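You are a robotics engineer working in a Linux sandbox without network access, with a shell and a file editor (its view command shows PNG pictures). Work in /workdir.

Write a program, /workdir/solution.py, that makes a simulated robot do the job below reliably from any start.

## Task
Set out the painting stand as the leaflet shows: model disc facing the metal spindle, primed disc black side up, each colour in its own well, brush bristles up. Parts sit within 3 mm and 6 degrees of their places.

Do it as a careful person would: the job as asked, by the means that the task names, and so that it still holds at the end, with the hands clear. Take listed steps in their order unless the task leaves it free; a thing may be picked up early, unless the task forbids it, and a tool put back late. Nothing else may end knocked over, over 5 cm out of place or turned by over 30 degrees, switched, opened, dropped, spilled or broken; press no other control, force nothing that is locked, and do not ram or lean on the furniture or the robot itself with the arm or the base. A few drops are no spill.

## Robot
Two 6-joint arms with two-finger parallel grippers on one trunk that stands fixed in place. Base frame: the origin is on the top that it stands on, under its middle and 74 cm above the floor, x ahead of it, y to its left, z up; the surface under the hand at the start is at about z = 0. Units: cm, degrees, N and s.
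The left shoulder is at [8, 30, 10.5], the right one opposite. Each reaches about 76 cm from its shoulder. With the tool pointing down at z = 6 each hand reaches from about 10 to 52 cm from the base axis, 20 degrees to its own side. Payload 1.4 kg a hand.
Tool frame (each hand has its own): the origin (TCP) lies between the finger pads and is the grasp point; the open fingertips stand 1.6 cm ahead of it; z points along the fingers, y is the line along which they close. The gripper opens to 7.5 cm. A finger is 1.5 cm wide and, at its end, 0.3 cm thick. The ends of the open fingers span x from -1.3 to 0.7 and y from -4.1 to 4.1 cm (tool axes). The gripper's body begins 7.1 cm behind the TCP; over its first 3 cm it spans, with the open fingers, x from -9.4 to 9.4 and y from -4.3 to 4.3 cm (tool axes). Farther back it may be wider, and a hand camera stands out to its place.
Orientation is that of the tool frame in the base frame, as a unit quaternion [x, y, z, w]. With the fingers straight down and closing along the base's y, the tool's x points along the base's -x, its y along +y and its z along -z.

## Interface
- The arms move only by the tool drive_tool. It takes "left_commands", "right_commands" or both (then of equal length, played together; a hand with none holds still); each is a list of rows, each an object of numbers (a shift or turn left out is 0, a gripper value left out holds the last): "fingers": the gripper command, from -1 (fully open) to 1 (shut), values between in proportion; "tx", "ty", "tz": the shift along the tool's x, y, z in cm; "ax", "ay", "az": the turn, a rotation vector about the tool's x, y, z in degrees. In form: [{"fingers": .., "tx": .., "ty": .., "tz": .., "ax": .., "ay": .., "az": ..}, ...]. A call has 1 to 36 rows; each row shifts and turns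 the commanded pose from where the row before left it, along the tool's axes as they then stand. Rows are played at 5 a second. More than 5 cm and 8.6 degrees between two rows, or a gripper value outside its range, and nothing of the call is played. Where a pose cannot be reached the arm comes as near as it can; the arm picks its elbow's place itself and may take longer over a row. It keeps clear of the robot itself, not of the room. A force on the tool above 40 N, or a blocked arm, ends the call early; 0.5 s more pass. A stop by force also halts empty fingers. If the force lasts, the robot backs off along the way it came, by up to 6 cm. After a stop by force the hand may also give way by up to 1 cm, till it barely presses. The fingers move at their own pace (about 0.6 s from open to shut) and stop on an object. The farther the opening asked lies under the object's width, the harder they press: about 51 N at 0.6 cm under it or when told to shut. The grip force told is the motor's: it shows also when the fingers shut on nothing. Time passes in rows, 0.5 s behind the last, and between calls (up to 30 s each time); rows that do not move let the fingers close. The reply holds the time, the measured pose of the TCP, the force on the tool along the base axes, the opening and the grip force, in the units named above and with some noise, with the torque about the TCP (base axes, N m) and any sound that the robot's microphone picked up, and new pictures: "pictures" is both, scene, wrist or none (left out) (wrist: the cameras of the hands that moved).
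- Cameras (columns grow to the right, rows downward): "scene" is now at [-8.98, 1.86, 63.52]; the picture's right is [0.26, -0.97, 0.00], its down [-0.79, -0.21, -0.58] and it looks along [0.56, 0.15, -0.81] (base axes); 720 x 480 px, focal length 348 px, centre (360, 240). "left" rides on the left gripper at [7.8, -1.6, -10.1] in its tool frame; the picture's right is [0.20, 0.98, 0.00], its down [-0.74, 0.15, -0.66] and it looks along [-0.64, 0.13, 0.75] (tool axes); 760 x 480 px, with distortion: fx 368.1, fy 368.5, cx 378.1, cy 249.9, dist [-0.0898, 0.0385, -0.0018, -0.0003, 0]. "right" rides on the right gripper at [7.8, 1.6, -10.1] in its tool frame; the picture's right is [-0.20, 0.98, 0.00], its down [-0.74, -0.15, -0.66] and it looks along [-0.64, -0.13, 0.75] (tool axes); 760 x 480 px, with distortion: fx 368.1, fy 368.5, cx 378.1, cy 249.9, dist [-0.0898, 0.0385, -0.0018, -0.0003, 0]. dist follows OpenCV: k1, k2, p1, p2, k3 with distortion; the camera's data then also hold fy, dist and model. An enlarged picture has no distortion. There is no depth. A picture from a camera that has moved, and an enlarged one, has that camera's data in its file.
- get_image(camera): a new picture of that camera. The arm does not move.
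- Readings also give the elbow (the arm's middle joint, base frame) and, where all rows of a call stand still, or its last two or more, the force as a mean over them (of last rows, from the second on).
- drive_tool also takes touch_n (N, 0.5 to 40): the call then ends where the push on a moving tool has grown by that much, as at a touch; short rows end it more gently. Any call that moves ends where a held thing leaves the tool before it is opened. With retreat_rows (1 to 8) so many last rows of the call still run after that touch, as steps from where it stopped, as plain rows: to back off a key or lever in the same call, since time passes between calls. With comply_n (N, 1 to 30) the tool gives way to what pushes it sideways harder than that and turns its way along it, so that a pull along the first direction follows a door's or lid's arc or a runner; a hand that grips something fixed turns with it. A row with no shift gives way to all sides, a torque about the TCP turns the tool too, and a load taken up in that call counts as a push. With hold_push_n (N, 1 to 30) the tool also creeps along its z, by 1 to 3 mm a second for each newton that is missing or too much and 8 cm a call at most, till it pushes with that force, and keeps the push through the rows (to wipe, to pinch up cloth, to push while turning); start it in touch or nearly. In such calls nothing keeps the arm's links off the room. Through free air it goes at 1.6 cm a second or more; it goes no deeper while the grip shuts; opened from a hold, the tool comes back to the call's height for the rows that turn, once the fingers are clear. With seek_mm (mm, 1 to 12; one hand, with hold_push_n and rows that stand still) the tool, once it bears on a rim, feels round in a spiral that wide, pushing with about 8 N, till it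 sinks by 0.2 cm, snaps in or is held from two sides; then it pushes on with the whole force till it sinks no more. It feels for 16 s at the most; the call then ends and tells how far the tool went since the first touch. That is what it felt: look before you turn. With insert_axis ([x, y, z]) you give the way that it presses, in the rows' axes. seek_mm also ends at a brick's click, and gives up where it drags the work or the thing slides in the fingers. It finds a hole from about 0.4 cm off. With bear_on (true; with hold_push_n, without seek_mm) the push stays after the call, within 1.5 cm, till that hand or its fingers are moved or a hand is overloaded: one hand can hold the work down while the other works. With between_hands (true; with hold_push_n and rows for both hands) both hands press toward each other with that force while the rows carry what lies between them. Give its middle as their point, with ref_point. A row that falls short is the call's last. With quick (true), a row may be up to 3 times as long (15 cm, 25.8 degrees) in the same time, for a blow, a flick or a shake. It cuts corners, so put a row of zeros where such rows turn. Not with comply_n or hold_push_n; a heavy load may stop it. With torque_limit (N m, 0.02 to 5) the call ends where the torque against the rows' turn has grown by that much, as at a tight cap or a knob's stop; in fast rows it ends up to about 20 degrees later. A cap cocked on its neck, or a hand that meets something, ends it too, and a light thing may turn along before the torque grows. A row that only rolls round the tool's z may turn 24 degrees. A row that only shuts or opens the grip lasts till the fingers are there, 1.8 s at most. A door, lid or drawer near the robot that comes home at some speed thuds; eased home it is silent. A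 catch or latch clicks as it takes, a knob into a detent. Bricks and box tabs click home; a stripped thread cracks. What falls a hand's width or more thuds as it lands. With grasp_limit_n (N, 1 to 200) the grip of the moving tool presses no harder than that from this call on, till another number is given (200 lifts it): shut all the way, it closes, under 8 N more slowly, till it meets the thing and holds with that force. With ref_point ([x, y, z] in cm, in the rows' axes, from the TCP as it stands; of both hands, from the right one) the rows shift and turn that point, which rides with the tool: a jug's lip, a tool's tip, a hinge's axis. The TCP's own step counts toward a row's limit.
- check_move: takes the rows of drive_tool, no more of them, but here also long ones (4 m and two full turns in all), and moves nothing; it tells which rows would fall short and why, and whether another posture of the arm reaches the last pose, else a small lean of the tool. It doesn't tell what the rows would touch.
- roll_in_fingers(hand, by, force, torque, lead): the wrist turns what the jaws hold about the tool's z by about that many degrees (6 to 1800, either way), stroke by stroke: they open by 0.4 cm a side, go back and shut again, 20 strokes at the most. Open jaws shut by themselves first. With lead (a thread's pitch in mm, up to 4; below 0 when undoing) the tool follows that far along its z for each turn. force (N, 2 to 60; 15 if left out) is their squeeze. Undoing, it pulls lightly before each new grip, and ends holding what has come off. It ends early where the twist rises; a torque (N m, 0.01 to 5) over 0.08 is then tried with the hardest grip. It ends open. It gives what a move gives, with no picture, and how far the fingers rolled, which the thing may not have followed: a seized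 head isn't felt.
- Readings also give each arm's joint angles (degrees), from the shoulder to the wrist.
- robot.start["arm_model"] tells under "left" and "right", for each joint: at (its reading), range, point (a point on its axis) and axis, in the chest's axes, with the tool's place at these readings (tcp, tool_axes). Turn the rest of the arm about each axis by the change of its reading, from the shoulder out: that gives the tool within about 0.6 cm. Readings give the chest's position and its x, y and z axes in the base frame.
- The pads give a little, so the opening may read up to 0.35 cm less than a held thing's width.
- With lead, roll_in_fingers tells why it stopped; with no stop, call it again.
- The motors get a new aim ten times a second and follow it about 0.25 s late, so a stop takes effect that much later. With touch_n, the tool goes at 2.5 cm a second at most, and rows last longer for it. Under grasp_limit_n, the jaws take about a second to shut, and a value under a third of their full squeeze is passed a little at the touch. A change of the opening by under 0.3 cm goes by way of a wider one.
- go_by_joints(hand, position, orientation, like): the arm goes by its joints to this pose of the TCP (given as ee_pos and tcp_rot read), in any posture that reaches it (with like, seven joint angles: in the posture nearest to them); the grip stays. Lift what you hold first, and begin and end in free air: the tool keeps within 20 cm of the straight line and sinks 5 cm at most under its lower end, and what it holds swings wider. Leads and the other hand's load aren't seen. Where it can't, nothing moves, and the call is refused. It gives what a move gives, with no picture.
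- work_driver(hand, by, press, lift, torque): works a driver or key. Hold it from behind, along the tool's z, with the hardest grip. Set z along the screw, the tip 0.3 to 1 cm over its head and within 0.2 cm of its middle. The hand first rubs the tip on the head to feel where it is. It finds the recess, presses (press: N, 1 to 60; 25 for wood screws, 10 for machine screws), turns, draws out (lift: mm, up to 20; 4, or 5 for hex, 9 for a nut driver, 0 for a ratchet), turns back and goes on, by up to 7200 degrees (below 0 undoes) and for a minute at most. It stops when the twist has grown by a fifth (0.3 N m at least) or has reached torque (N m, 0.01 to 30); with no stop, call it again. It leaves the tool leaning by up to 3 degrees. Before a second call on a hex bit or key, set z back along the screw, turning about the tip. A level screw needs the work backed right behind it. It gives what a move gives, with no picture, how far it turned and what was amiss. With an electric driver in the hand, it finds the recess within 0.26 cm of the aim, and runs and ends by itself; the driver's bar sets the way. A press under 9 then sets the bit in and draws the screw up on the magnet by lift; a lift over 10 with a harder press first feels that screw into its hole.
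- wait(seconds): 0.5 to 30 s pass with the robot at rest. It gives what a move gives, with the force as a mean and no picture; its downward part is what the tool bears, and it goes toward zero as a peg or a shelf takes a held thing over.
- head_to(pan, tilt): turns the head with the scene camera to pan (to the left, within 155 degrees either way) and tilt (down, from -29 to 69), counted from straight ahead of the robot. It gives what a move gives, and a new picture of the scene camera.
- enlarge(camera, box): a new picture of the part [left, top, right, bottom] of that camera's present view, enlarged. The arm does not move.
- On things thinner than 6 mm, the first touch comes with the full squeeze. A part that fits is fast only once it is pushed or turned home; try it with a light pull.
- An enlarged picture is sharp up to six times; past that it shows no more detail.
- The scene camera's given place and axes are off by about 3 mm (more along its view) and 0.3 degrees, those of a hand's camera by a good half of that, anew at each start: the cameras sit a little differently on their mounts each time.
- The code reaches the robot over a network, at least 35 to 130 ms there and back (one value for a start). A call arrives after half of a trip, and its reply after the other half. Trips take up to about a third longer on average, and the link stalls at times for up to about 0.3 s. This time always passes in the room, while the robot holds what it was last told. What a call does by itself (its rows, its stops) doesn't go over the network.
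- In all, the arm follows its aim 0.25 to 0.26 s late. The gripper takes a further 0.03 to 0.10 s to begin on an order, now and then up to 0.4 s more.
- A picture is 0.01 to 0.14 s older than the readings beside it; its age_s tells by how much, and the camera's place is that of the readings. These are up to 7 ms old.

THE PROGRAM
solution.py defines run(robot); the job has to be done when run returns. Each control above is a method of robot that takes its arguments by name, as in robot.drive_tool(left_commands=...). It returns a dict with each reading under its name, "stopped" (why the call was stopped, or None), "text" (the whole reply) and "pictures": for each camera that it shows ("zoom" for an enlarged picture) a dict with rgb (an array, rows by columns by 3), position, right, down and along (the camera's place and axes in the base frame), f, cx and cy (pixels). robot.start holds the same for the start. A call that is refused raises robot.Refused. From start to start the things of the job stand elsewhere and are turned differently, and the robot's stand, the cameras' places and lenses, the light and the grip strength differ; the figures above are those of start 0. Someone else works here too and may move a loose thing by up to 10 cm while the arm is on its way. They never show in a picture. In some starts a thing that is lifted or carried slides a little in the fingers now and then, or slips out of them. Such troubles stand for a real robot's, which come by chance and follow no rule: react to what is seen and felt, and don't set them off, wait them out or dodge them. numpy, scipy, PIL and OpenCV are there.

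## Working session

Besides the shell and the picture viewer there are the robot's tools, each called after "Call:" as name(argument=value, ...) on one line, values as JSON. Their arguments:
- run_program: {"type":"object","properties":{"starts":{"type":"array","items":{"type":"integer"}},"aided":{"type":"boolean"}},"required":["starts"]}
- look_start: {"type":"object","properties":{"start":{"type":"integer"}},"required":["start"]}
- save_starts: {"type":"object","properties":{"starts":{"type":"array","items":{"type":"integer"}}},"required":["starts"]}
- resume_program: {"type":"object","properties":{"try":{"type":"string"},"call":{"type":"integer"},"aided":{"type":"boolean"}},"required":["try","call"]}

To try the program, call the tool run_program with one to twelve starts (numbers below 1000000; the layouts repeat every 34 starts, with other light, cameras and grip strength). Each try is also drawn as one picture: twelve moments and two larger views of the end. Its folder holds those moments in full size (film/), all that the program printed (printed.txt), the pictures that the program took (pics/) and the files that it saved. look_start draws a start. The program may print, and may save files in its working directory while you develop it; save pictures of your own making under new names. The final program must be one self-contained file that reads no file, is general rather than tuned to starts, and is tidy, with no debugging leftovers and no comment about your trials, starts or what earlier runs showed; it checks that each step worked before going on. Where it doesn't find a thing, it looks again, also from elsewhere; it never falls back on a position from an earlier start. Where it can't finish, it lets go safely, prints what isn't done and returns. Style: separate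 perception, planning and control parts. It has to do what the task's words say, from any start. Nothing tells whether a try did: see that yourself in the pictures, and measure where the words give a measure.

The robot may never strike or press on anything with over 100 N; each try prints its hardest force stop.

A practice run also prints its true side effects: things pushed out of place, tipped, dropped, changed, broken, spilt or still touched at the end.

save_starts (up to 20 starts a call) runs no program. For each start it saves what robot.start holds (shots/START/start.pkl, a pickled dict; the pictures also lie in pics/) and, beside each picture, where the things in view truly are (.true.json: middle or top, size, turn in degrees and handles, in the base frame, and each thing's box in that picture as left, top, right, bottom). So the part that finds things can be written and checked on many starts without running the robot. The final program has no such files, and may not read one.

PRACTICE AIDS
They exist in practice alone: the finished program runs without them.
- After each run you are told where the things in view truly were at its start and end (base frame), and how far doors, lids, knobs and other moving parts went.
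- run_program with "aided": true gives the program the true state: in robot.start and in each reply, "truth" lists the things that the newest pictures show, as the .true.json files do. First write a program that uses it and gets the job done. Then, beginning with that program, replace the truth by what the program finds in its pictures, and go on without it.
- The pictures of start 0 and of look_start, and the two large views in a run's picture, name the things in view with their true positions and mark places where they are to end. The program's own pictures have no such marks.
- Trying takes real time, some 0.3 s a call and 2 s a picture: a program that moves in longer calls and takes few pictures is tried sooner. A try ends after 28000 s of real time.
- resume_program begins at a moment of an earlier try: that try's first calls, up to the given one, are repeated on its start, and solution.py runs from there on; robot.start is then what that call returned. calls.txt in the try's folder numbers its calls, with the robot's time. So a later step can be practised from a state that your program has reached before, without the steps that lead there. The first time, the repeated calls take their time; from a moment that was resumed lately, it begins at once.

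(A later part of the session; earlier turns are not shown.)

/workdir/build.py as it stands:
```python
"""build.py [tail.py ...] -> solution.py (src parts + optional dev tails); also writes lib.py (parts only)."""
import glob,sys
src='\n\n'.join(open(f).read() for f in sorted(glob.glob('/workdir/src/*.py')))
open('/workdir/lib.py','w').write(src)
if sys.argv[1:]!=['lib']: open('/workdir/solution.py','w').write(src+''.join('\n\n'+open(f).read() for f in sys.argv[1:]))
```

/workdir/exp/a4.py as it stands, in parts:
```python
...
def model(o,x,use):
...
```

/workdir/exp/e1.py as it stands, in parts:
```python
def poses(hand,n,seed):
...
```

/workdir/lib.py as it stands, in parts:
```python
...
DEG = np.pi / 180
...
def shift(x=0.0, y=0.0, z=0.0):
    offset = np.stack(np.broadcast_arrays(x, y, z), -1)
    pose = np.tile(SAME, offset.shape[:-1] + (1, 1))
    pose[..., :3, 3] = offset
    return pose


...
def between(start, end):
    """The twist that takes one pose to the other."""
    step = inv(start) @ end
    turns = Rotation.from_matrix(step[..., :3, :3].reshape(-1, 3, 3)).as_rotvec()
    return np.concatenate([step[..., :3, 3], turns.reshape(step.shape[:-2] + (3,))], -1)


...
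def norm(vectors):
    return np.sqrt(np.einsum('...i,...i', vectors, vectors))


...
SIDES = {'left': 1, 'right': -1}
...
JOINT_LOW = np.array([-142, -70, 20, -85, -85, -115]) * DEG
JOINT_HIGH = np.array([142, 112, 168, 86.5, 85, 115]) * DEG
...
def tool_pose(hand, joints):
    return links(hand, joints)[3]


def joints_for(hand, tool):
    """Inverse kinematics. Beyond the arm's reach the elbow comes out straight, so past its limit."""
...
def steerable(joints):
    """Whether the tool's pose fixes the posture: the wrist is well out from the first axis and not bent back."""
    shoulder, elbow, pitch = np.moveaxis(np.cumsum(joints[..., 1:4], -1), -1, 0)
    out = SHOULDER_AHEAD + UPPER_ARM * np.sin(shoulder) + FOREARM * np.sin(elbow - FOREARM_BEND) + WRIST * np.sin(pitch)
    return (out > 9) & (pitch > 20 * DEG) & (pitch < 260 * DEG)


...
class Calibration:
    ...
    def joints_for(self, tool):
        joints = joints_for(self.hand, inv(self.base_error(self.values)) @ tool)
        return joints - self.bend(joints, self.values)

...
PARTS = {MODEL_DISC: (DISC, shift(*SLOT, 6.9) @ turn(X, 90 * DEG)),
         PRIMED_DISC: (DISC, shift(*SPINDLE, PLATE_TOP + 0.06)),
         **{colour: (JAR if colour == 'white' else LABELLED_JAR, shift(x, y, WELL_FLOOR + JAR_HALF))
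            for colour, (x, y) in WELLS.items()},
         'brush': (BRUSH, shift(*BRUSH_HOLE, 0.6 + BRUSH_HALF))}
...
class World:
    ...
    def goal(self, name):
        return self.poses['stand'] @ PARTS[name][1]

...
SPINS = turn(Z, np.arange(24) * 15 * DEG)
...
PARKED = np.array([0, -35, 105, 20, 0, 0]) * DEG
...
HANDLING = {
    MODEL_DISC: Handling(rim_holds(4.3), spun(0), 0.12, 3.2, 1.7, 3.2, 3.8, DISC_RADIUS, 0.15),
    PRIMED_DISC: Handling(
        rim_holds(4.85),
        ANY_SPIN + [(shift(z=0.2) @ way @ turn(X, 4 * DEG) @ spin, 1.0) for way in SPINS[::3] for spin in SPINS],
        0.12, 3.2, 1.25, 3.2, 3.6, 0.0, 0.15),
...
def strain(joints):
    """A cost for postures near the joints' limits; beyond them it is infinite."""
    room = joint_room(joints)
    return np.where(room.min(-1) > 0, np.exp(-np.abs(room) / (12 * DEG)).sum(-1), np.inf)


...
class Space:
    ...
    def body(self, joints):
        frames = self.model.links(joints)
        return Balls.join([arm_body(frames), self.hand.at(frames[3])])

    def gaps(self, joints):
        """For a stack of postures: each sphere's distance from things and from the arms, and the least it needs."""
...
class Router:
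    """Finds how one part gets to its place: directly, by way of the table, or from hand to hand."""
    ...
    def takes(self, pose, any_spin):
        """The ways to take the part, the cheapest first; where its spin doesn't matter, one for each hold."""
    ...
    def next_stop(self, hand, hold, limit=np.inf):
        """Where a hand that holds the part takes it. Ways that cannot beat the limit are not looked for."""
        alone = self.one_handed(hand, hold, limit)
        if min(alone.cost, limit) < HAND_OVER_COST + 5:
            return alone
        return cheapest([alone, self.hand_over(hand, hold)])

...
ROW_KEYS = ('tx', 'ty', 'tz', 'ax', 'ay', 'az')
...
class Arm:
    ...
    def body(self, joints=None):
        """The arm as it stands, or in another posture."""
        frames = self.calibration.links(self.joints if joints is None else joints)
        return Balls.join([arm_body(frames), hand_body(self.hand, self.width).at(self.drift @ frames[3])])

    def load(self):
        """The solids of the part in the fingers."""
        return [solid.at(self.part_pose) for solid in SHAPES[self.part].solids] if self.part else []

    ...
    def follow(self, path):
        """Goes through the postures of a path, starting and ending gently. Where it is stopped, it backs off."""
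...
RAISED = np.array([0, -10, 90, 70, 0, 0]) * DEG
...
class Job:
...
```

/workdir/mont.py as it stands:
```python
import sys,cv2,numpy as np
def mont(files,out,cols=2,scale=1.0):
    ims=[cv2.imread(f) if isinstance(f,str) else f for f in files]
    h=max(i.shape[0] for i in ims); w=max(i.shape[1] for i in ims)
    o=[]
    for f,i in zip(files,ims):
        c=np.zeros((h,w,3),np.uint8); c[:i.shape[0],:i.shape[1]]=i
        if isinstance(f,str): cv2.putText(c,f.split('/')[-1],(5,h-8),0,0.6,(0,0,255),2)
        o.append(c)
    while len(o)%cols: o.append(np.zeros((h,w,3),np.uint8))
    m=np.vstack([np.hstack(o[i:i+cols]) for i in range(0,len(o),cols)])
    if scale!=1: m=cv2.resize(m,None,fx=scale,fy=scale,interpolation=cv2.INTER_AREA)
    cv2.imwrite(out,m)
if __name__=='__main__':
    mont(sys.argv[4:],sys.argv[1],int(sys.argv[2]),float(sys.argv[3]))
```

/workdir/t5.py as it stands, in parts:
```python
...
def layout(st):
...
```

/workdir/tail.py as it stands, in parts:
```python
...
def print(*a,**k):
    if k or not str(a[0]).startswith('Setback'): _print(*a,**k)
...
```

Call:
run_program(starts=[130,131,132,133,123,116,126,162,163,154])

```text
start 130: the program ran to its end; ended at 1743 s after 1008 calls; force stops 0; side effects: none; picture: runs/016_start130/film.png
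truly, at the start (base frame, cm): painting stand middle [32.7, 25.8, 4.9], turned -91.0 degrees; model flower disc middle [35.5, 51.5, 7.0], turned -90.0 degrees; primed black disc middle [28.6, 51.5, 7.0], turned -90.0 degrees; white paint jar middle [37.0, -8.0, 3.2], turned -50.0 degrees; blue paint jar middle [11.3, 6.9, 2.3], turned 102.0 degrees; green paint jar middle [31.7, -21.5, 2.3], turned 112.0 degrees; violet paint jar middle [17.7, -20.1, 2.3], turned 108.0 degrees; red paint jar middle [16.1, 28.5, 2.3], turned 8.0 degrees; yellow paint jar middle [39.0, -15.5, 3.2], turned 67.0 degrees; blue flat brush middle [40.4, -2.9, 9.9], turned -90.0 degrees; painting stand leaflet middle [60.1, 20.0, 13.3], turned -94.0 degrees; twin disc holder middle [31.8, 51.5, 1.6], turned -90.0 degrees; paint jar board middle [32.6, -6.5, 1.8], turned -90.0 degrees; brush box middle [27.0, -52.3, 1.0], turned 1.0 degrees; red tub middle [24.6, -59.7, 1.8], turned -87.0 degrees
truly, at the end (base frame, cm): painting stand middle [32.7, 25.8, 4.9], turned -91.0 degrees; model flower disc middle [40.3, 34.0, 6.9], turned -91.0 degrees; primed black disc middle [30.1, 33.7, 8.6], turned -76.0 degrees; white paint jar middle [39.1, 19.9, 3.7], turned -6.0 degrees; blue paint jar middle [39.0, 13.3, 3.7], turned 11.0 degrees; green paint jar middle [32.6, 20.0, 3.7], turned 97.0 degrees; violet paint jar middle [32.6, 13.4, 3.7], turned 152.0 degrees; red paint jar middle [16.1, 28.5, 2.3], turned 8.0 degrees; yellow paint jar middle [26.2, 13.5, 3.7], turned 97.0 degrees; blue flat brush middle [37.3, 25.4, 9.4], turned -89.0 degrees; painting stand leaflet middle [60.1, 20.0, 13.3], turned -94.0 degrees; twin disc holder middle [31.8, 51.5, 1.6], turned -90.0 degrees
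rm fell short
Setback: the red is not where it was
Setback: the left arm fell short
Setback: the red is not where it was
Setback: the red is not where it was
Setback: the left arm fell short
Setback: the red is not where it was
Setback: the red is not where it was
Setback: the red is not where it was
Setback: the red is not where it was
Setback: the red is not where it was
Setback: the red is not where it was
Setback: the red is not where it was
Setback: the left arm fell short
Setback: the red is not where it was
Setback: the red is not where it was
Setback: the left arm fell short
Setback: the red is not where it was
Setback: the red is not where it was
Setback: the red is not where it was
Setback: the red is not where it was
Setback: the red is not where it was
Setback: the red is not where it was
Setback: the red is not where it was
Setback: the red is not where it was
Setback: the left arm fell short
Setback: the red is not where it was
Setback: the red is not where it was
Setback: the left arm fell short
Setback: the red is not where it was
Setback: the red is not where it was
Setback: the red is not where it was
Setback: the red is not where it was
Setback: the red is not where it was
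Setback: the red is not where it was
Setback: the red is not where it was
Setback: the left arm fell short
Setback: the red is not where it was
Setback: the red is not where it was
Setback: the left arm fell short
Setback: the red is not where it was
Setback: the red is not where it was
Setback: the red is not where it was
Setback: the red is not where it was
Setback: the red is not where it was
Setback: the red is not where it was
Setback: the red is not where it was
Setback: the red is not where it was
Setback: the left arm fell short
Setback: the red is not where it was
Setback: the red is not where it was
Setback: the left arm fell short
Setback: the red is not where it was
Setback: the red is not where it was
Setback: the red is not where it was
Setback: the red is not where it was
Setback: the red is not where it was
Setback: the red is not where it was
Setback: the red is not where it was
Setback: the left arm fell short
Setback: the red is not where it was
Setback: the red is not where it was
Setback: the left arm fell short
Setback: the red is not where it was
Setback: the red is not where it was
Setback: the red is not where it was
Setback: the red is not where it was
Setback: the red is not where it was
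Setback: the red is not where it was
Not in place: red

start 131: the program ran to its end; ended at 552 s after 319 calls; force stops 0; side effects: none; picture: runs/016_start131/film.png
truly, at the start (base frame, cm): painting stand middle [32.3, 14.0, 4.9], turned -90.0 degrees; model flower disc middle [35.6, 41.1, 7.0], turned -92.0 degrees; primed black disc middle [28.6, 41.4, 7.0], turned -92.0 degrees; white paint jar middle [51.5, -27.4, 2.3], turned -130.0 degrees; blue paint jar middle [25.7, -31.1, 2.3], turned 11.0 degrees; green paint jar middle [57.3, -11.7, 2.3], turned -171.0 degrees; violet paint jar middle [34.7, -20.2, 3.2], turned 7.0 degrees; red paint jar middle [17.0, -15.8, 2.3], turned -165.0 degrees; yellow paint jar middle [13.4, -0.6, 2.3], turned -101.0 degrees; blue flat brush middle [40.4, -12.9, 9.9], turned -90.0 degrees; twin disc holder middle [31.9, 41.3, 1.6], turned -92.0 degrees; paint jar board middle [32.6, -16.5, 1.8], turned -90.0 degrees; painting stand leaflet middle [60.0, 17.0, 13.3], turned -95.0 degrees; brush box middle [27.0, -62.3, 1.0], turned 1.0 degrees
truly, at the end (base frame, cm): painting stand middle [32.3, 14.0, 4.9], turned -90.0 degrees; model flower disc middle [39.7, 22.3, 6.9], turned -90.0 degrees; primed black disc middle [29.5, 21.8, 8.6], turned -49.0 degrees; white paint jar middle [38.7, 8.2, 3.7], turned -100.0 degrees; blue paint jar middle [38.7, 1.5, 3.7], turned 26.0 degrees; green paint jar middle [32.4, 8.2, 3.7], turned 144.0 degrees; violet paint jar middle [32.3, 1.5, 3.7], turned 52.0 degrees; red paint jar middle [25.8, 8.2, 3.7], turned 30.0 degrees; yellow paint jar middle [26.0, 1.6, 3.7], turned -161.0 degrees; blue flat brush middle [36.8, 13.6, 9.4], turned -99.0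 degrees; paint jar board middle [32.6, -16.5, 1.8], turned -90.0 degrees; twin disc holder middle [31.8, 41.3, 1.6], turned -92.0 degrees; painting stand leaflet middle [60.0, 17.0, 13.3], turned -95.0 degrees
The stand is set out.

start 132: the program ran to its end; ended at 611 s after 376 calls; force stops 0; side effects: none; picture: runs/016_start132/film.png
truly, at the start (base frame, cm): painting stand middle [32.6, 17.4, 4.9], turned -91.0 degrees; model flower disc middle [34.9, 44.7, 7.0], turned -80.0 degrees; primed black disc middle [28.0, 43.5, 7.0], turned -80.0 degrees; white paint jar middle [41.0, -14.9, 3.2], turned -150.0 degrees; blue paint jar middle [39.7, -24.0, 2.7], turned -49.0 degrees; green paint jar middle [11.1, 0.6, 2.3], turned -98.0 degrees; violet paint jar middle [15.3, -22.1, 2.3], turned 138.0 degrees; red paint jar middle [15.8, 27.7, 2.3], turned 100.0 degrees; yellow paint jar middle [53.1, -10.1, 2.3], turned -118.0 degrees; blue flat brush middle [40.4, -7.9, 9.9], turned -90.0 degrees; painting stand leaflet middle [58.6, 24.1, 13.3], turned -100.0 degrees; twin disc holder middle [31.2, 44.0, 1.6], turned -80.0 degrees; paint jar board middle [32.6, -11.5, 1.8], turned -90.0 degrees; brush box middle [27.0, -57.3, 1.0], turned 1.0 degrees
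truly, at the end (base frame, cm): painting stand middle [32.6, 17.4, 4.9], turned -91.0 degrees; model flower disc middle [40.2, 25.5, 6.9], turned -91.0 degrees; primed black disc middle [30.1, 25.3, 8.6], turned -48.0 degrees; white paint jar middle [39.0, 11.5, 3.7], turned -165.0 degrees; blue paint jar middle [38.7, 4.9, 3.7], turned 69.0 degrees; green paint jar middle [32.5, 11.7, 3.7], turned 111.0 degrees; violet paint jar middle [32.3, 5.0, 3.7], turned -103.0 degrees; red paint jar middle [26.2, 11.7, 3.7], turned 23.0 degrees; yellow paint jar middle [26.1, 5.2, 3.7], turned -114.0 degrees; blue flat brush middle [37.1, 16.9, 9.4], turned -100.0 degrees; painting stand leaflet middle [58.6, 24.1, 13.3], turned -100.0 degrees; twin disc holder middle [31.2, 44.0, 1.6], turned -80.0 degrees
Setback: the green is not where it was
Setback: the left arm fell short
The stand is set out.

start 133: the program ran to its end; ended at 595 s after 371 calls; force stops 0; side effects: none; picture: runs/016_start133/film.png
truly, at the start (base frame, cm): painting stand middle [32.3, 19.0, 4.9], turned -90.0 degrees; model flower disc middle [35.5, 48.5, 7.0], turned -72.0 degrees; primed black disc middle [28.9, 46.3, 7.0], turned -72.0 degrees; white paint jar middle [10.8, 8.0, 2.3], turned 74.0 degrees; blue paint jar middle [25.6, -26.4, 2.3], turned 46.0 degrees; green paint jar middle [12.7, -3.3, 2.3], turned 48.0 degrees; violet paint jar middle [35.8, -5.0, 3.2], turned -95.0 degrees; red paint jar middle [35.3, -10.5, 3.2], turned 173.0 degrees; yellow paint jar middle [17.6, 18.3, 2.3], turned -13.0 degrees; blue flat brush middle [40.0, -7.1, 9.9], turned -92.0 degrees; twin disc holder middle [32.0, 47.3, 1.6], turned -72.0 degrees; paint jar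 board middle [32.1, -10.4, 1.8], turned -92.0 degrees; painting stand leaflet middle [61.3, 17.5, 13.3], turned -87.0 degrees; brush box middle [27.0, -57.3, 1.0], turned 1.0 degrees; red tub middle [24.6, -64.7, 1.8], turned -87.0 degrees
truly, at the end (base frame, cm): painting stand middle [32.3, 19.0, 4.9], turned -90.0 degrees; model flower disc middle [39.6, 27.3, 6.9], turned -90.0 degrees; primed black disc middle [29.5, 26.8, 8.6], turned -46.0 degrees; white paint jar middle [38.7, 13.3, 3.7], turned -15.0 degrees; blue paint jar middle [38.7, 6.7, 3.7], turned 121.0 degrees; green paint jar middle [32.3, 13.1, 3.7], turned -87.0 degrees; violet paint jar middle [32.2, 6.6, 3.7], turned -109.0 degrees; red paint jar middle [25.9, 13.3, 3.7], turned 173.0 degrees; yellow paint jar middle [25.9, 6.6, 3.7], turned -13.0 degrees; blue flat brush middle [36.8, 18.6, 9.4], turned -91.0 degrees; painting stand leaflet middle [61.3, 17.5, 13.3], turned -87.0 degrees; twin disc holder middle [32.0, 47.3, 1.6], turned -72.0 degrees; paint jar board middle [32.1, -10.4, 1.8], turned -92.0 degrees
The stand is set out.

start 123: the program ran to its end; ended at 510 s after 306 calls; force stops 0; side effects: none; picture: runs/016_start123/film.png
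truly, at the start (base frame, cm): painting stand middle [32.3, -16.0, 4.9], turned -90.0 degrees; model flower disc middle [34.3, 10.2, 7.0], turned -85.0 degrees; primed black disc middle [27.4, 9.6, 7.0], turned -85.0 degrees; white paint jar middle [34.8, -37.0, 3.2], turned -55.0 degrees; blue paint jar middle [10.4, -60.4, 2.3], turned 103.0 degrees; green paint jar middle [15.7, -29.1, 2.3], turned -31.0 degrees; violet paint jar middle [31.3, -62.9, 2.3], turned -158.0 degrees; red paint jar middle [16.4, -13.4, 2.3], turned 169.0 degrees; yellow paint jar middle [40.7, -54.0, 3.2], turned -41.0 degrees; blue flat brush middle [40.4, -42.9, 9.9], turned -90.0 degrees; paint jar board middle [32.6, -46.5, 1.8], turned -90.0 degrees; twin disc holder middle [30.6, 9.9, 1.6], turned -85.0 degrees; painting stand leaflet middle [59.5, -6.2, 13.3], turned -86.0 degrees
truly, at the end (base frame, cm): painting stand middle [32.3, -16.0, 4.9], turned -90.0 degrees; model flower disc middle [39.7, -7.7, 6.9], turned -90.0 degrees; primed black disc middle [29.5, -8.2, 8.6], turned -15.0 degrees; white paint jar middle [38.7, -21.9, 3.7], turned -179.0 degrees; blue paint jar middle [38.7, -28.5, 3.7], turned 72.0 degrees; green paint jar middle [32.2, -21.8, 3.7], turned -106.0 degrees; violet paint jar middle [32.3, -28.5, 3.7], turned -38.0 degrees; red paint jar middle [25.9, -21.9, 3.7], turned 18.0 degrees; yellow paint jar middle [25.9, -28.5, 3.7], turned -41.0 degrees; blue flat brush middle [36.8, -16.4, 9.4], turned 91.0 degrees; paint jar board middle [32.6, -46.5, 1.8], turned -90.0 degrees; painting stand leaflet middle [59.5, -6.2, 13.3], turned -86.0 degrees
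The stand is set out.

start 116: the program ran to its end; ended at 550 s after 338 calls; force stops 0; side effects: none; picture: runs/016_start116/film.png
truly, at the start (base frame, cm): painting stand middle [26.7, -5.1, 4.9], turned -116.0 degrees; model flower disc middle [34.2, 23.3, 7.0], turned -93.0 degrees; primed black disc middle [27.2, 23.7, 7.0], turned -93.0 degrees; white paint jar middle [54.6, -36.0, 2.3], turned -12.0 degrees; blue paint jar middle [43.5, -55.6, 2.3], turned -50.0 degrees; green paint jar middle [31.4, -52.0, 2.3], turned -109.0 degrees; violet paint jar middle [16.9, -47.6, 2.3], turned -99.0 degrees; red paint jar middle [20.2, -31.0, 2.7], turned 51.0 degrees; yellow paint jar middle [25.9, -41.0, 3.2], turned -105.0 degrees; blue flat brush middle [40.3, -32.6, 9.9], turned -90.0 degrees; twin disc holder middle [30.5, 23.5, 1.6], turned -93.0 degrees; paint jar board middle [32.6, -36.5, 1.8], turned -90.0 degrees; painting stand leaflet middle [57.7, 5.0, 13.3], turned -81.0 degrees; brush box middle [27.0, -82.3, 1.0], turned 1.0 degrees; red tub middle [24.6, -89.7, 1.8], turned -87.0 degrees
truly, at the end (base frame, cm): painting stand middle [26.7, -5.1, 4.9], turned -116.0 degrees; model flower disc middle [37.0, -0.7, 6.9], turned -116.0 degrees; primed black disc middle [27.6, 3.2, 8.6], turned 4.0 degrees; white paint jar middle [30.0, -13.1, 3.7], turned 31.0 degrees; blue paint jar middle [27.1, -19.0, 3.7], turned 29.0 degrees; green paint jar middle [24.1, -10.3, 3.7], turned 0.0 degrees; violet paint jar middle [21.3, -16.2, 3.7], turned -80.0 degrees; red paint jar middle [18.4, -7.5, 3.7], turned -98.0 degrees; yellow paint jar middle [15.6, -13.4, 3.7], turned 19.0 degrees; blue flat brush middle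 [30.5, -7.4, 9.4], turned -115.0 degrees; twin disc holder middle [30.5, 23.5, 1.6], turned -93.0 degrees; paint jar board middle [32.6, -36.5, 1.8], turned -90.0 degrees
The stand is set out.

start 126: the program ran to its end; ended at 660 s after 360 calls; force stops 0; side effects: none; picture: runs/016_start126/film.png
truly, at the start (base frame, cm): painting stand middle [24.8, 15.6, 4.9], turned 89.0 degrees; model flower disc middle [34.1, 43.8, 7.0], turned -84.0 degrees; primed black disc middle [27.2, 43.1, 7.0], turned -84.0 degrees; white paint jar middle [48.8, -11.3, 2.3], turned 65.0 degrees; blue paint jar middle [46.8, -29.9, 2.3], turned -33.0 degrees; green paint jar middle [26.9, -15.2, 3.2], turned -120.0 degrees; violet paint jar middle [41.4, -5.6, 3.2], turned 179.0 degrees; red paint jar middle [17.1, -30.3, 2.3], turned 134.0 degrees; yellow paint jar middle [27.2, -32.1, 2.3], turned -155.0 degrees; blue flat brush middle [39.1, -11.5, 9.9], turned -90.0 degrees; twin disc holder middle [30.4, 43.4, 1.6], turned -84.0 degrees; paint jar board middle [31.2, -15.0, 1.8], turned -90.0 degrees; painting stand leaflet middle [60.1, 23.9, 13.3], turned -84.0 degrees; brush box middle [27.0, -62.3, 1.0], turned 1.0 degrees; red tub middle [24.6, -69.7, 1.8], turned -87.0 degrees
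truly, at the end (base frame, cm): painting stand middle [24.8, 15.6, 4.9], turned 89.0 degrees; model flower disc middle [17.2, 7.5, 6.9], turned 89.0 degrees; primed black disc middle [27.5, 7.8, 8.6], turned 43.0 degrees; white paint jar middle [18.5, 21.6, 3.7], turned 65.0 degrees; blue paint jar middle [18.7, 28.2, 3.7], turned 87.0 degrees; green paint jar middle [24.9, 21.4, 3.7], turned -76.0 degrees; violet paint jar middle [25.0, 28.0, 3.7], turned 178.0 degrees; red paint jar middle [31.2, 21.3, 3.7], turned 102.0 degrees; yellow paint jar middle [31.4, 27.9, 3.7], turned -67.0 degrees; blue flat brush middle [20.3, 16.1, 9.4], turned -91.0 degrees; painting stand leaflet middle [60.1, 23.9, 13.3], turned -84.0 degrees; twin disc holder middle [30.4, 43.4, 1.6], turned -84.0 degrees; paint jar board middle [31.2, -15.0, 1.8], turned -90.0 degrees
Setback: the blue is not where it was
The stand is set out.

start 162: the program ran to its end; ended at 1707 s after 1309 calls; force stops 0; side effects: none; picture: runs/016_start162/film.png
truly, at the start (base frame, cm): painting stand middle [32.1, 23.0, 4.9], turned -90.0 degrees; model flower disc middle [35.4, 52.6, 7.0], turned -94.0 degrees; primed black disc middle [28.4, 53.0, 7.0], turned -94.0 degrees; white paint jar middle [61.9, -6.0, 2.3], turned -33.0 degrees; blue paint jar middle [33.8, -0.7, 3.2], turned -170.0 degrees; green paint jar middle [26.6, 1.8, 3.2], turned 33.0 degrees; violet paint jar middle [12.3, -10.7, 2.3], turned -150.0 degrees; red paint jar middle [16.4, 29.1, 2.3], turned -125.0 degrees; yellow paint jar middle [22.4, -13.1, 3.2], turned 176.0 degrees; blue flat brush middle [40.4, -2.9, 9.9], turned -90.0 degrees; painting stand leaflet middle [57.7, 31.8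, 13.3], turned -87.0 degrees; twin disc holder middle [31.7, 52.8, 1.6], turned -94.0 degrees; paint jar board middle [32.6, -6.5, 1.8], turned -90.0 degrees; brush box middle [27.0, -52.3, 1.0], turned 1.0 degrees
truly, at the end (base frame, cm): painting stand middle [32.1, 23.0, 4.9], turned -90.0 degrees; model flower disc middle [39.4, 31.2, 6.9], turned -90.0 degrees; primed black disc middle [29.4, 30.8, 8.6], turned -91.0 degrees; white paint jar middle [38.4, 17.2, 3.7], turned 12.0 degrees; blue paint jar middle [38.5, 10.6, 3.7], turned 175.0 degrees; green paint jar middle [32.1, 17.2, 3.7], turned 92.0 degrees; violet paint jar middle [32.0, 10.6, 3.7], turned -75.0 degrees; red paint jar middle [25.7, 17.1, 3.7], turned -158.0 degrees; yellow paint jar middle [25.7, 10.6, 3.7], turned -139.0 degrees; blue flat brush middle [36.5, 22.5, 9.4], turned -90.0 degrees; painting stand leaflet middle [57.7, 31.8, 13.3], turned -87.0 degrees
Setback: the left arm fell short
Setback: the left arm fell short
Setback: the left arm fell short
Setback: the left arm fell short
Setback: the left arm fell short
Setback: the left arm fell short
Setback: the left arm fell short
Setback: the left arm fell short
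Setback: the left arm fell short
Setback: the left arm fell short
Setback: the left arm fell short
Setback: the left arm fell short
Setback: the left arm fell short
Setback: the left arm fell short
Setback: the left arm fell short
Setback: the left arm fell short
Setback: the left arm fell short
Setback: the left arm fell short
Setback: the left arm fell short
Setback: the left arm fell short
Setback: the left arm fell short
Setback: the left arm fell short
Setback: the left arm fell short
Setback: the left arm fell short
Setback: the left arm fell short
Setback: the left arm fell short
Setback: the left arm fell short
Setback: the left arm fell short
Setback: the left arm fell short
Setback: the left arm fell short
Setback: the left arm fell short
Setback: the left arm fell short
Setback: the left arm fell short
Setback: the left arm fell short
Setback: the left arm fell short
Setback: the left arm fell short
Setback: the left arm fell short
Setback: the left arm fell short
Setback: the left arm fell short
Setback: the left hand does not get to its aim
Setback: the left hand does not get to its aim
Setback: the left hand does not get to its aim
Setback: the left hand does not get to its aim
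Setback: the left hand does not get to its aim
Setback: the left hand does not get to its aim
Setback: the left hand does not get to its aim
Setback: the left hand does not get to its aim
Setback: the red is not where it was
Setback: the left hand does not get to its aim
Setback: the left hand does not get to its aim
Setback: the left hand does not get to its aim
Setback: the left hand does not get to its aim
Setback: the left hand does not get to its aim
Setback: the left hand does not get to its aim
Setback: the left hand does not get to its aim
Setback: the left hand does not get to its aim
Setback: the left hand does not get to its aim
Setback: the left hand does not get to its aim
Setback: the left hand does not get to its aim
Setback: the left hand does not get to its aim
Setback: the left hand does not get to its aim
Setback: the left hand does not get to its aim
Setback: the left hand does not get to its aim
The stand is set out.

start 163: the program ran to its end; ended at 642 s after 409 calls; force stops 0; side effects: none; picture: runs/016_start163/film.png
truly, at the start (base frame, cm): painting stand middle [32.3, 24.0, 4.9], turned -90.0 degrees; model flower disc middle [35.3, 52.6, 7.0], turned -95.0 degrees; primed black disc middle [28.3, 53.2, 7.0], turned -95.0 degrees; white paint jar middle [34.2, -2.8, 3.2], turned -113.0 degrees; blue paint jar middle [13.0, -16.5, 2.3], turned 82.0 degrees; green paint jar middle [14.9, 14.9, 2.3], turned -87.0 degrees; violet paint jar middle [13.5, -7.4, 2.3], turned -100.0 degrees; red paint jar middle [16.0, 2.3, 2.3], turned 18.0 degrees; yellow paint jar middle [47.6, -25.9, 2.3], turned -59.0 degrees; blue flat brush middle [40.4, -2.9, 9.9], turned -90.0 degrees; painting stand leaflet middle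 [57.7, 23.8, 13.3], turned -93.0 degrees; twin disc holder middle [31.5, 53.0, 1.6], turned -95.0 degrees; paint jar board middle [32.6, -6.5, 1.8], turned -90.0 degrees; brush box middle [27.0, -52.3, 1.0], turned 1.0 degrees; red tub middle [24.6, -59.7, 1.8], turned -87.0 degrees
truly, at the end (base frame, cm): painting stand middle [32.3, 24.0, 4.9], turned -90.0 degrees; model flower disc middle [39.7, 32.3, 6.9], turned -90.0 degrees; primed black disc middle [29.6, 31.8, 8.6], turned -75.0 degrees; white paint jar middle [38.8, 18.2, 3.7], turned -98.0 degrees; blue paint jar middle [38.7, 11.7, 3.7], turned 172.0 degrees; green paint jar middle [32.4, 18.2, 3.7], turned -42.0 degrees; violet paint jar middle [32.2, 11.6, 3.7], turned 140.0 degrees; red paint jar middle [26.0, 18.3, 3.7], turned 93.0 degrees; yellow paint jar middle [26.0, 11.6, 3.7], turned -14.0 degrees; blue flat brush middle [36.8, 23.5, 9.4], turned -88.0 degrees; painting stand leaflet middle [57.7, 23.8, 13.3], turned -93.0 degrees
Setback: the left arm fell short
The stand is set out.

start 154: the program ran to its end; ended at 573 s after 338 calls; force stops 0; side effects: none; picture: runs/016_start154/film.png
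truly, at the start (base frame, cm): painting stand middle [25.6, 13.4, 4.9], turned -85.0 degrees; model flower disc middle [34.4, 44.5, 7.0], turned -84.0 degrees; primed black disc middle [27.5, 43.7, 7.0], turned -84.0 degrees; white paint jar middle [17.6, -15.3, 2.0], turned -90.0 degrees; blue paint jar middle [39.9, -28.8, 2.8], turned -29.0 degrees; green paint jar middle [40.2, -37.9, 2.3], turned 153.0 degrees; violet paint jar middle [12.9, -23.8, 2.3], turned -164.0 degrees; red paint jar middle [40.9, -3.6, 2.3], turned -69.0 degrees; yellow paint jar middle [40.6, -21.0, 3.2], turned 15.0 degrees; blue flat brush middle [40.4, -12.9, 9.9], turned -90.0 degrees; paint jar board middle [32.6, -16.5, 1.8], turned -90.0 degrees; painting stand leaflet middle [57.5, 21.3, 13.3], turned -96.0 degrees; twin disc holder middle [30.7, 44.0, 1.6], turned -84.0 degrees; brush box middle [27.0, -62.3, 1.0], turned 1.0 degrees
truly, at the end (base frame, cm): painting stand middle [25.6, 13.4, 4.9], turned -85.0 degrees; model flower disc middle [32.3, 22.3, 6.9], turned -85.0 degrees; primed black disc middle [22.2, 21.0, 8.6], turned -56.0 degrees; white paint jar middle [32.5, 8.2, 3.7], turned 50.0 degrees; blue paint jar middle [33.1, 1.7, 3.7], turned 95.0 degrees; green paint jar middle [26.1, 7.6, 3.7], turned -157.0 degrees; violet paint jar middle [26.7, 1.0, 3.7], turned -174.0 degrees; red paint jar middle [19.8, 7.1, 3.7], turned -49.0 degrees; yellow paint jar middle [20.3, 0.6, 3.7], turned -176.0 degrees; blue flat brush middle [30.2, 13.4, 9.4], turned -90.0 degrees; painting stand leaflet middle [57.5, 21.3, 13.3], turned -96.0 degrees; twin disc holder middle [30.7, 44.0, 1.6], turned -84.0 degrees; paint jar board middle [32.6, -16.5, 1.8], turned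 -90.0 degrees
The stand is set out.
```

```bash
cd /workdir && cp solution.py solution_016.py; head -3 runs/016_start162/calls.txt | cut -c1-250; grep -n -i "reach\|stop" runs/016_start162/calls.txt | head -3 | cut -c1-250; grep -h "fell short" -B4 runs/015_start128/log.txt | head -14 | cut -c1-220;  grep -h "fell short" -B5 runs/015_start129/log.txt runs/015_start120/log.txt | head -14 | cut -c1-260; ls runs/016_start130/pics | grep left.png | sed -n 10,24p | tr '\n' ' '
```

```text
1 4.2 s drive_tool
2 8.3 s drive_tool
3 8.4 s get_image
104  195  survey -> missing ['model disc']
106  198  look_by_hand ['model disc'] [32.08 57.99 3.5]
107  204     truth model disc [34.4, 49.9, 9.0] -123.0 75
109  206     truth model disc [40.0, 46.3, 14.0] -137.0 85
109  206     SETBACK the left arm fell short
--
157  243  survey -> missing ['model disc']
159  247  look_by_hand ['model disc'] [32.08 57.99 3.5]
160  252     truth model disc [34.4, 49.9, 9.0] -123.0 75
162  255     truth model disc [39.9, 46.2, 14.0] -137.0 85
162  255     SETBACK the left arm fell short
--
202  288  survey -> missing ['model disc']
204  292  look_by_hand ['model disc'] [32.08 57.99 3.5]
165  328   grip left
167  335     follow -> left 1 [-81 31 72 54 4 8] lag [0.24 -0.05 0.36] 5.68
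168  335    loc130 jar hand q 0.86 sh 1.00 obj 0.12 0.3 cam 0.05 0.3
169  336    glide -> [13.18 -15.19 7.79] err [-0.02 0.1 0.12] 0.2 5.68
170  338     REPLY drive_tool ["left hand out of reach, approached as far as the arm can: row 5 (row 5: the arm would meet the robot's body; short by 0.5 cm and 0.0 degrees)"]
171  338     SETBACK the left arm fell short
--
637  900   grip left
639  920     follow -> left 1 [-74 43 58 55 34 55] lag [0.13 0.05 0.33] 5.68
640  920    loc537 jar hand q 0.82 sh 1.00 obj 0.16 0.4 cam 0.11 0.5
641  921    glide -> [14.81 -21.76 7.05] err [-0.05 -0.06 0.22] 0.2 5.68
642  922     REPLY drive_tool ["left hand out of reach, approached as far as the arm can: row 2 (row 2: the arm would meet the robot's body; short by 0.6 cm and 0.0 degrees)"]
643  923     SETBACK the left arm fell short
--
079_left.png 098_left.png 1007_left.png 1013_left.png 1019_left.png 1025_left.png 1031_left.png 1037_left.png 106_left.png 143_left.png 150_left.png 168_left.png 175_left.png 225_left.png 233_left.png 
```

```bash
cd /workdir && ls runs/016_start130/pics | grep left.png | sort -n | tr '\n' ' ' | cut -c1-500; echo; ls runs/016_start162/pics | grep left.png | sort -n | tr '\n' ' ' | cut -c1-700; python3 - <<'E'
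import glob,re,cv2
from mont import mont
f=sorted(glob.glob('runs/016_start130/pics/*_left.png'),key=lambda s:int(re.findall(r'(\d+)_left',s)[0]))
g=sorted(glob.glob('runs/016_start162/pics/*_left.png'),key=lambda s:int(re.findall(r'(\d+)_left',s)[0]))
mont([cv2.imread(x) for x in (f[20],f[24],f[-3],g[16],g[30],g[-8])],'v/m.png',3,.55)
E
```

```text
000_left.png 024_left.png 029_left.png 032_left.png 035_left.png 038_left.png 041_left.png 044_left.png 072_left.png 079_left.png 098_left.png 106_left.png 143_left.png 150_left.png 168_left.png 175_left.png 225_left.png 233_left.png 253_left.png 276_left.png 299_left.png 305_left.png 325_left.png 331_left.png 352_left.png 358_left.png 364_left.png 380_left.png 386_left.png 392_left.png 398_left.png 404_left.png 410_left.png 416_left.png 422_left.png 440_left.png 446_left.png 452_left.png 468_le

000_left.png 024_left.png 028_left.png 031_left.png 034_left.png 037_left.png 040_left.png 043_left.png 074_left.png 081_left.png 102_left.png 111_left.png 172_left.png 180_left.png 197_left.png 203_left.png 222_left.png 230_left.png 246_left.png 267_left.png 299_left.png 320_left.png 334_left.png 347_left.png 366_left.png 391_left.png 406_left.png 420_left.png 434_left.png 465_left.png 481_left.png 499_left.png 527_left.png 552_left.png 565_left.png 581_left.png 594_left.png 625_left.png 641_left.png 656_left.png 670_left.png 685_left.png 703_left.png 709_left.png 727_left.png 733_left.png 753_left.png 777_left.png 805_left.png 821_left.png 834_left.png 851_left.png 884_left.png 902_left.pn
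```

View /workdir/v/m.png

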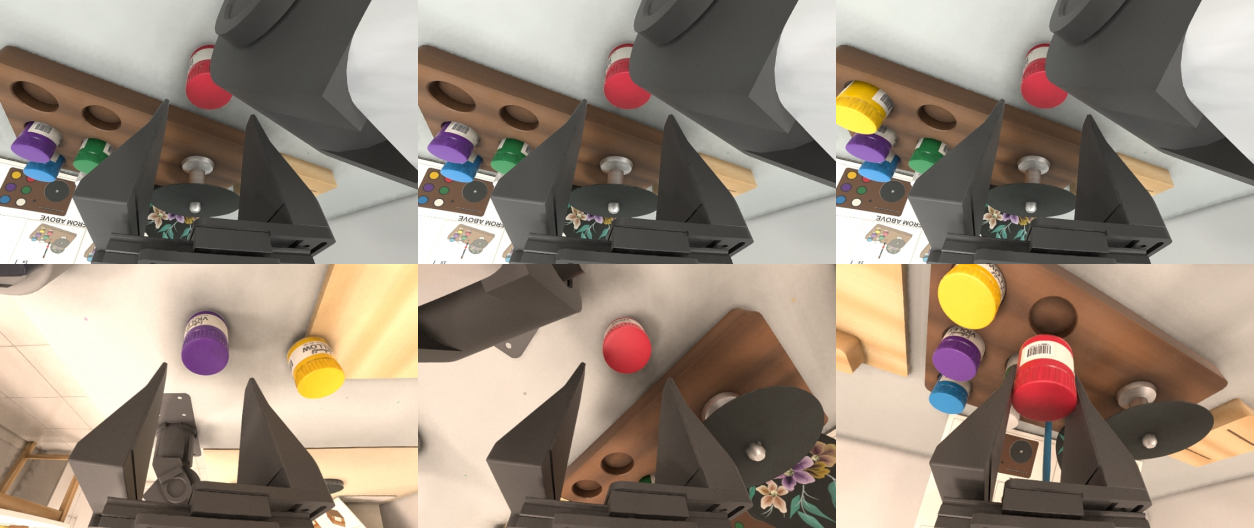

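```bash
cd /workdir && export OMP_NUM_THREADS=1 && cat > a19.py <<'E'
from t5 import *
def desc(h): return f"tilt {np.degrees(np.arctan2(-h[2,0],-h[2,2])):.0f} h {h[2,3]:.1f}"
W=layout(int(sys.argv[1])); name=sys.argv[2]
for n in PARTS:
    if n==name: break
    W.poses[n]=W.goal(n)
R=Router(W,arms,name,HANDLING[name],[]); P=W.poses[name]; print(P[:3,3],tool_pose('left',PARKED)[:3,3])
for s in R.takes(P,True)[:12]:
    print('  ',s.hand,desc(s.hold),f'take {s.cost:.1f} next {R.next_stop(s.hand,s.hold).cost:.1f}',np.degrees(R.spaces[s.hand].model.joints_for(P@s.hold)).round())
sp=R.spaces[sys.argv[3]]
for h,e in R.holds:
    T=P@SPINS@h; st=np.array([T,T@shift(z=-2.7),T@shift(z=-5.5),shift(z=5.5)@T]); q=sp.model.joints_for(st); ok=np.isfinite(strain(q).max(0))
    for i in np.flatnonzero(ok):
        th,ar,nd=sp.gaps(q[:,i]); k=np.unravel_index((th-nd).argmin(),th.shape); b=sp.body(q[:,i])
        if (th-nd).min()>-2.5: print(desc(h),np.degrees(q[0,i]).round(),'things %.1f'%(th-nd).min(),k[1]+3,b.centres[k[0],k[1]+3].round(),b.radii[k[1]+3],'arms %.1f'%ar.min())
E
python3 a19.py 28 red right | head -40
```

```text
[16.1 28.5  2.3] [37.86 30.   41.74]
   left tilt -10 h 1.2 take 1.3 next 1.6 [-32. -21. 145.  64.  -6.  34.]
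   left tilt -20 h 1.2 take 5.0 next 1.6 [-37. -10. 142.  66. -10.  28.]
   left tilt -30 h 1.2 take 6.3 next 1.4 [-49.  -3. 142.  67. -16.  29.]
   left tilt 10 h 1.2 take 10.7 next 1.6 [ -5. -39. 150.  61.  -5. -27.]
   left tilt 0 h 1.2 take 12.4 next 1.5 [-25. -31. 147.  63.   0.  42.]
   left tilt -42 h 1.2 take 15.5 next 2.3 [-63.   6. 143.  68. -22.  27.]
tilt 40 h 1.2 [84. 54. 51. 39. 19. 25.] things -0.7 100 [11. 28.  8.] 1.4 arms -2.9
tilt 40 h 1.2 [82. 51. 58. 32.  9. 11.] things 0.2 100 [11. 27.  8.] 1.4 arms -1.7
tilt 40 h 1.2 [80. 50. 60. 30. -2. -2.] things 0.8 99 [12. 27. 10.] 1.4 arms -1.4
tilt 40 h 1.2 [ 78.  52.  56.  34. -13. -16.] things 1.0 89 [12. 29. 10.] 1.15 arms -1.3
tilt 40 h 1.2 [ 76.  57.  47.  43. -23. -30.] things 1.1 89 [12. 28. 10.] 1.15 arms -1.1
tilt 50 h 1.2 [87. 52. 59. 31. 36. 37.] things -1.5 100 [10. 29.  8.] 1.4 arms -3.9
tilt 50 h 1.2 [85. 46. 71. 17. 24. 22.] things -0.9 100 [10. 28.  8.] 1.4 arms -2.8
tilt 50 h 1.2 [83. 43. 78. 10. 11. 10.] things 0.2 99 [11. 28. 10.] 1.4 arms -1.9
tilt 50 h 1.2 [80. 42. 79.  9. -3. -2.] things 1.0 90 [12. 28.  9.] 1.15 arms -1.3
tilt 50 h 1.2 [ 77.  44.  76.  12. -16. -14.] things 1.4 89 [12. 28. 10.] 1.15 arms -0.9
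tilt 50 h 1.2 [ 74.  48.  68.  22. -29. -27.] things 0.7 40 [20. 15.  4.] 1.85 arms -0.4
tilt 50 h 1.2 [ 72.  56.  51.  39. -39. -43.] things -1.0 40 [23. 17.  4.] 1.85 arms 0.4
tilt 55 h 1.1 [89. 49. 68. 21. 39. 35.] things -2.2 100 [ 8. 27.  9.] 1.4 arms -4.2
tilt 55 h 1.1 [86. 43. 80.  7. 27. 21.] things -0.9 100 [10. 27.  7.] 1.4 arms -2.7
tilt 55 h 1.1 [83. 40. 86. -1. 12.  9.] things 0.2 99 [11. 27.  9.] 1.4 arms -1.7
tilt 55 h 1.1 [80. 39. 88. -2. -3. -2.] things 0.4 40 [13. 15.  3.] 1.85 arms -1.2
tilt 55 h 1.1 [ 76.  41.  85.   1. -18. -13.] things 0.4 40 [16. 14.  3.] 1.85 arms -0.5
tilt 55 h 1.1 [ 73.  45.  76.  11. -32. -26.] things -0.1 40 [21. 13.  4.] 1.85 arms 0.3
tilt 55 h 1.1 [ 71.  53.  61.  29. -43. -42.] things -2.4 40 [23. 16.  3.] 1.85 arms 1.2
tilt 65 h 1.1 [ 88.  41.  92. -14.  31.  16.] things -2.1 40 [ 6. 18.  0.] 1.85 arms -2.6
tilt 65 h 1.1 [ 84.  38.  98. -21.  14.   7.] things -2.1 40 [ 9. 16.  0.] 1.85 arms -1.9
tilt 65 h 1.1 [ 79.  38. 100. -22.  -3.  -2.] things -2.1 40 [13. 15.  0.] 1.85 arms -0.8
tilt 65 h 1.1 [ 75.  39.  97. -19. -21. -10.] things -2.1 40 [16. 15.  0.] 1.85 arms 0.1
tilt 65 h 1.1 [ 71.  43.  89.  -9. -37. -21.] things -2.1 40 [20. 15.  0.] 1.85 arms 0.8
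```

```bash
cd /workdir && cat > probe.py <<'E'
import pickle, time
def run(robot):
    job=Job(robot); rng=np.random.default_rng(int(abs(robot.start['pictures']['scene']['position'][0])*1e4))
    for arm in job.arms.values():
        kept = arm.joints * (1, 0, 0, 0, 0, 1); arm.follow([RAISED + kept, PARKED + kept, PARKED])
    Q=rng.uniform(JOINT_LOW,JOINT_HIGH,(400000,6)); Q=Q[steerable(Q)]; out=[]; t0=time.time(); S={}
    for h,arm in job.arms.items():
        T=tool_pose(h,Q); p=T[:,:3,3]*(1,SIDES[h],1); low=(p[:,2]>3)&(T[:,2,2]<-.4)&(p[:,0]>-2)
        S[h,'self']=Q[low&(norm(p[:,:2]-(6,30))<15)&(norm(p[:,:2]-(6,30))>8)&(p[:,2]<16)]
        S[h,'cross']=Q[low&(p[:,0]<21)&(p[:,1]<12)&(p[:,1]>-36)&(p[:,2]<14)]
    while time.time()-t0<600 and len(out)<3000:
        for (h,kind),s in S.items():
            arm=job.arms[h]; q=s[rng.integers(len(s))]
            q0=np.array([q[0],0,100*DEG,70*DEG,0,q[5]]) if kind=='self' else np.r_[-30*DEG*SIDES[h],q[1:]]
            qs=np.vstack([np.linspace(PARKED,q0,7)[1:],np.linspace(q0,q,9)[1:]]); P=tool_pose(h,qs)
            steps=between(np.array([arm.command,*P[:-1]]),P)/np.repeat([1,DEG],3)
            try: r=robot.check_move(**{h+'_commands':[dict(zip(ROW_KEYS,x)) for x in steps.tolist()]})['text']
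            except robot.Refused as e: r='REFUSED '+str(e)
            out.append((h,kind,qs,r))
    pickle.dump(out,open('probe.pkl','wb')); print(len(out))
E
python3 build.py probe.py
```

```text
(no output)
```

Call:
run_program(starts=[130], aided=true)

```text
start 130: the program ran to its end; ended at 189 s after 2018 calls; force stops 0; side effects: none; picture: runs/017_start130/film.png
truly, at the start (base frame, cm): painting stand middle [32.7, 25.8, 4.9], turned -91.0 degrees; model flower disc middle [35.5, 51.5, 7.0], turned -90.0 degrees; primed black disc middle [28.6, 51.5, 7.0], turned -90.0 degrees; white paint jar middle [37.0, -8.0, 3.2], turned -50.0 degrees; blue paint jar middle [11.3, 6.9, 2.3], turned 102.0 degrees; green paint jar middle [31.7, -21.5, 2.3], turned 112.0 degrees; violet paint jar middle [17.7, -20.1, 2.3], turned 108.0 degrees; red paint jar middle [16.1, 28.5, 2.3], turned 8.0 degrees; yellow paint jar middle [39.0, -15.5, 3.2], turned 67.0 degrees; blue flat brush middle [40.4, -2.9, 9.9], turned -90.0 degrees; painting stand leaflet middle [60.1, 20.0, 13.3], turned -94.0 degrees; twin disc holder middle [31.8, 51.5, 1.6], turned -90.0 degrees; paint jar board middle [32.6, -6.5, 1.8], turned -90.0 degrees; brush box middle [27.0, -52.3, 1.0], turned 1.0 degrees; red tub middle [24.6, -59.7, 1.8], turned -87.0 degrees
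truly, at the end (base frame, cm): painting stand middle [32.7, 25.8, 4.9], turned -91.0 degrees; model flower disc middle [35.5, 51.5, 7.0], turned -90.0 degrees; primed black disc middle [28.6, 51.5, 7.0], turned -90.0 degrees; white paint jar middle [37.0, -8.0, 3.2], turned -50.0 degrees; blue paint jar middle [11.3, 6.9, 2.3], turned 102.0 degrees; green paint jar middle [31.7, -21.5, 2.3], turned 112.0 degrees; violet paint jar middle [17.7, -20.1, 2.3], turned 108.0 degrees; red paint jar middle [16.1, 28.5, 2.3], turned 8.0 degrees; yellow paint jar middle [39.0, -15.5, 3.2], turned 67.0 degrees; blue flat brush middle [40.4, -2.9, 9.9], turned -90.0 degrees; painting stand leaflet middle [60.1, 20.0, 13.3], turned -94.0 degrees; twin disc holder middle [31.8, 51.5, 1.6], turned -90.0 degrees
2016
```

```bash
cd /workdir && python3 build.py && python3 - <<'E'
import pickle,re,collections
O=pickle.load(open('runs/017_start130/probe.pkl','rb'))
print([o[3] for o in O if 'short' in o[3]][0][:900]); print([o[3] for o in O if 'short by' not in o[3]][0][:300])
print(collections.Counter((o[1],(re.findall(r'row \d+: ([^;]*);',o[3])+[''])[0]) for o in O))
E
```

```text
left hand would fall short: row 13, 14 (row 13: the arm would meet the robot's body; short by 3.0 cm and 5.0 degrees; no clear posture reaches the last pose from here)
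every row is in reach
Counter({('self', "the arm would meet the robot's body"): 711, ('cross', ''): 596, ('cross', "the arm would meet the robot's body"): 311, ('self', ''): 297, ('cross', 'the arm would meet the other arm'): 101})
```

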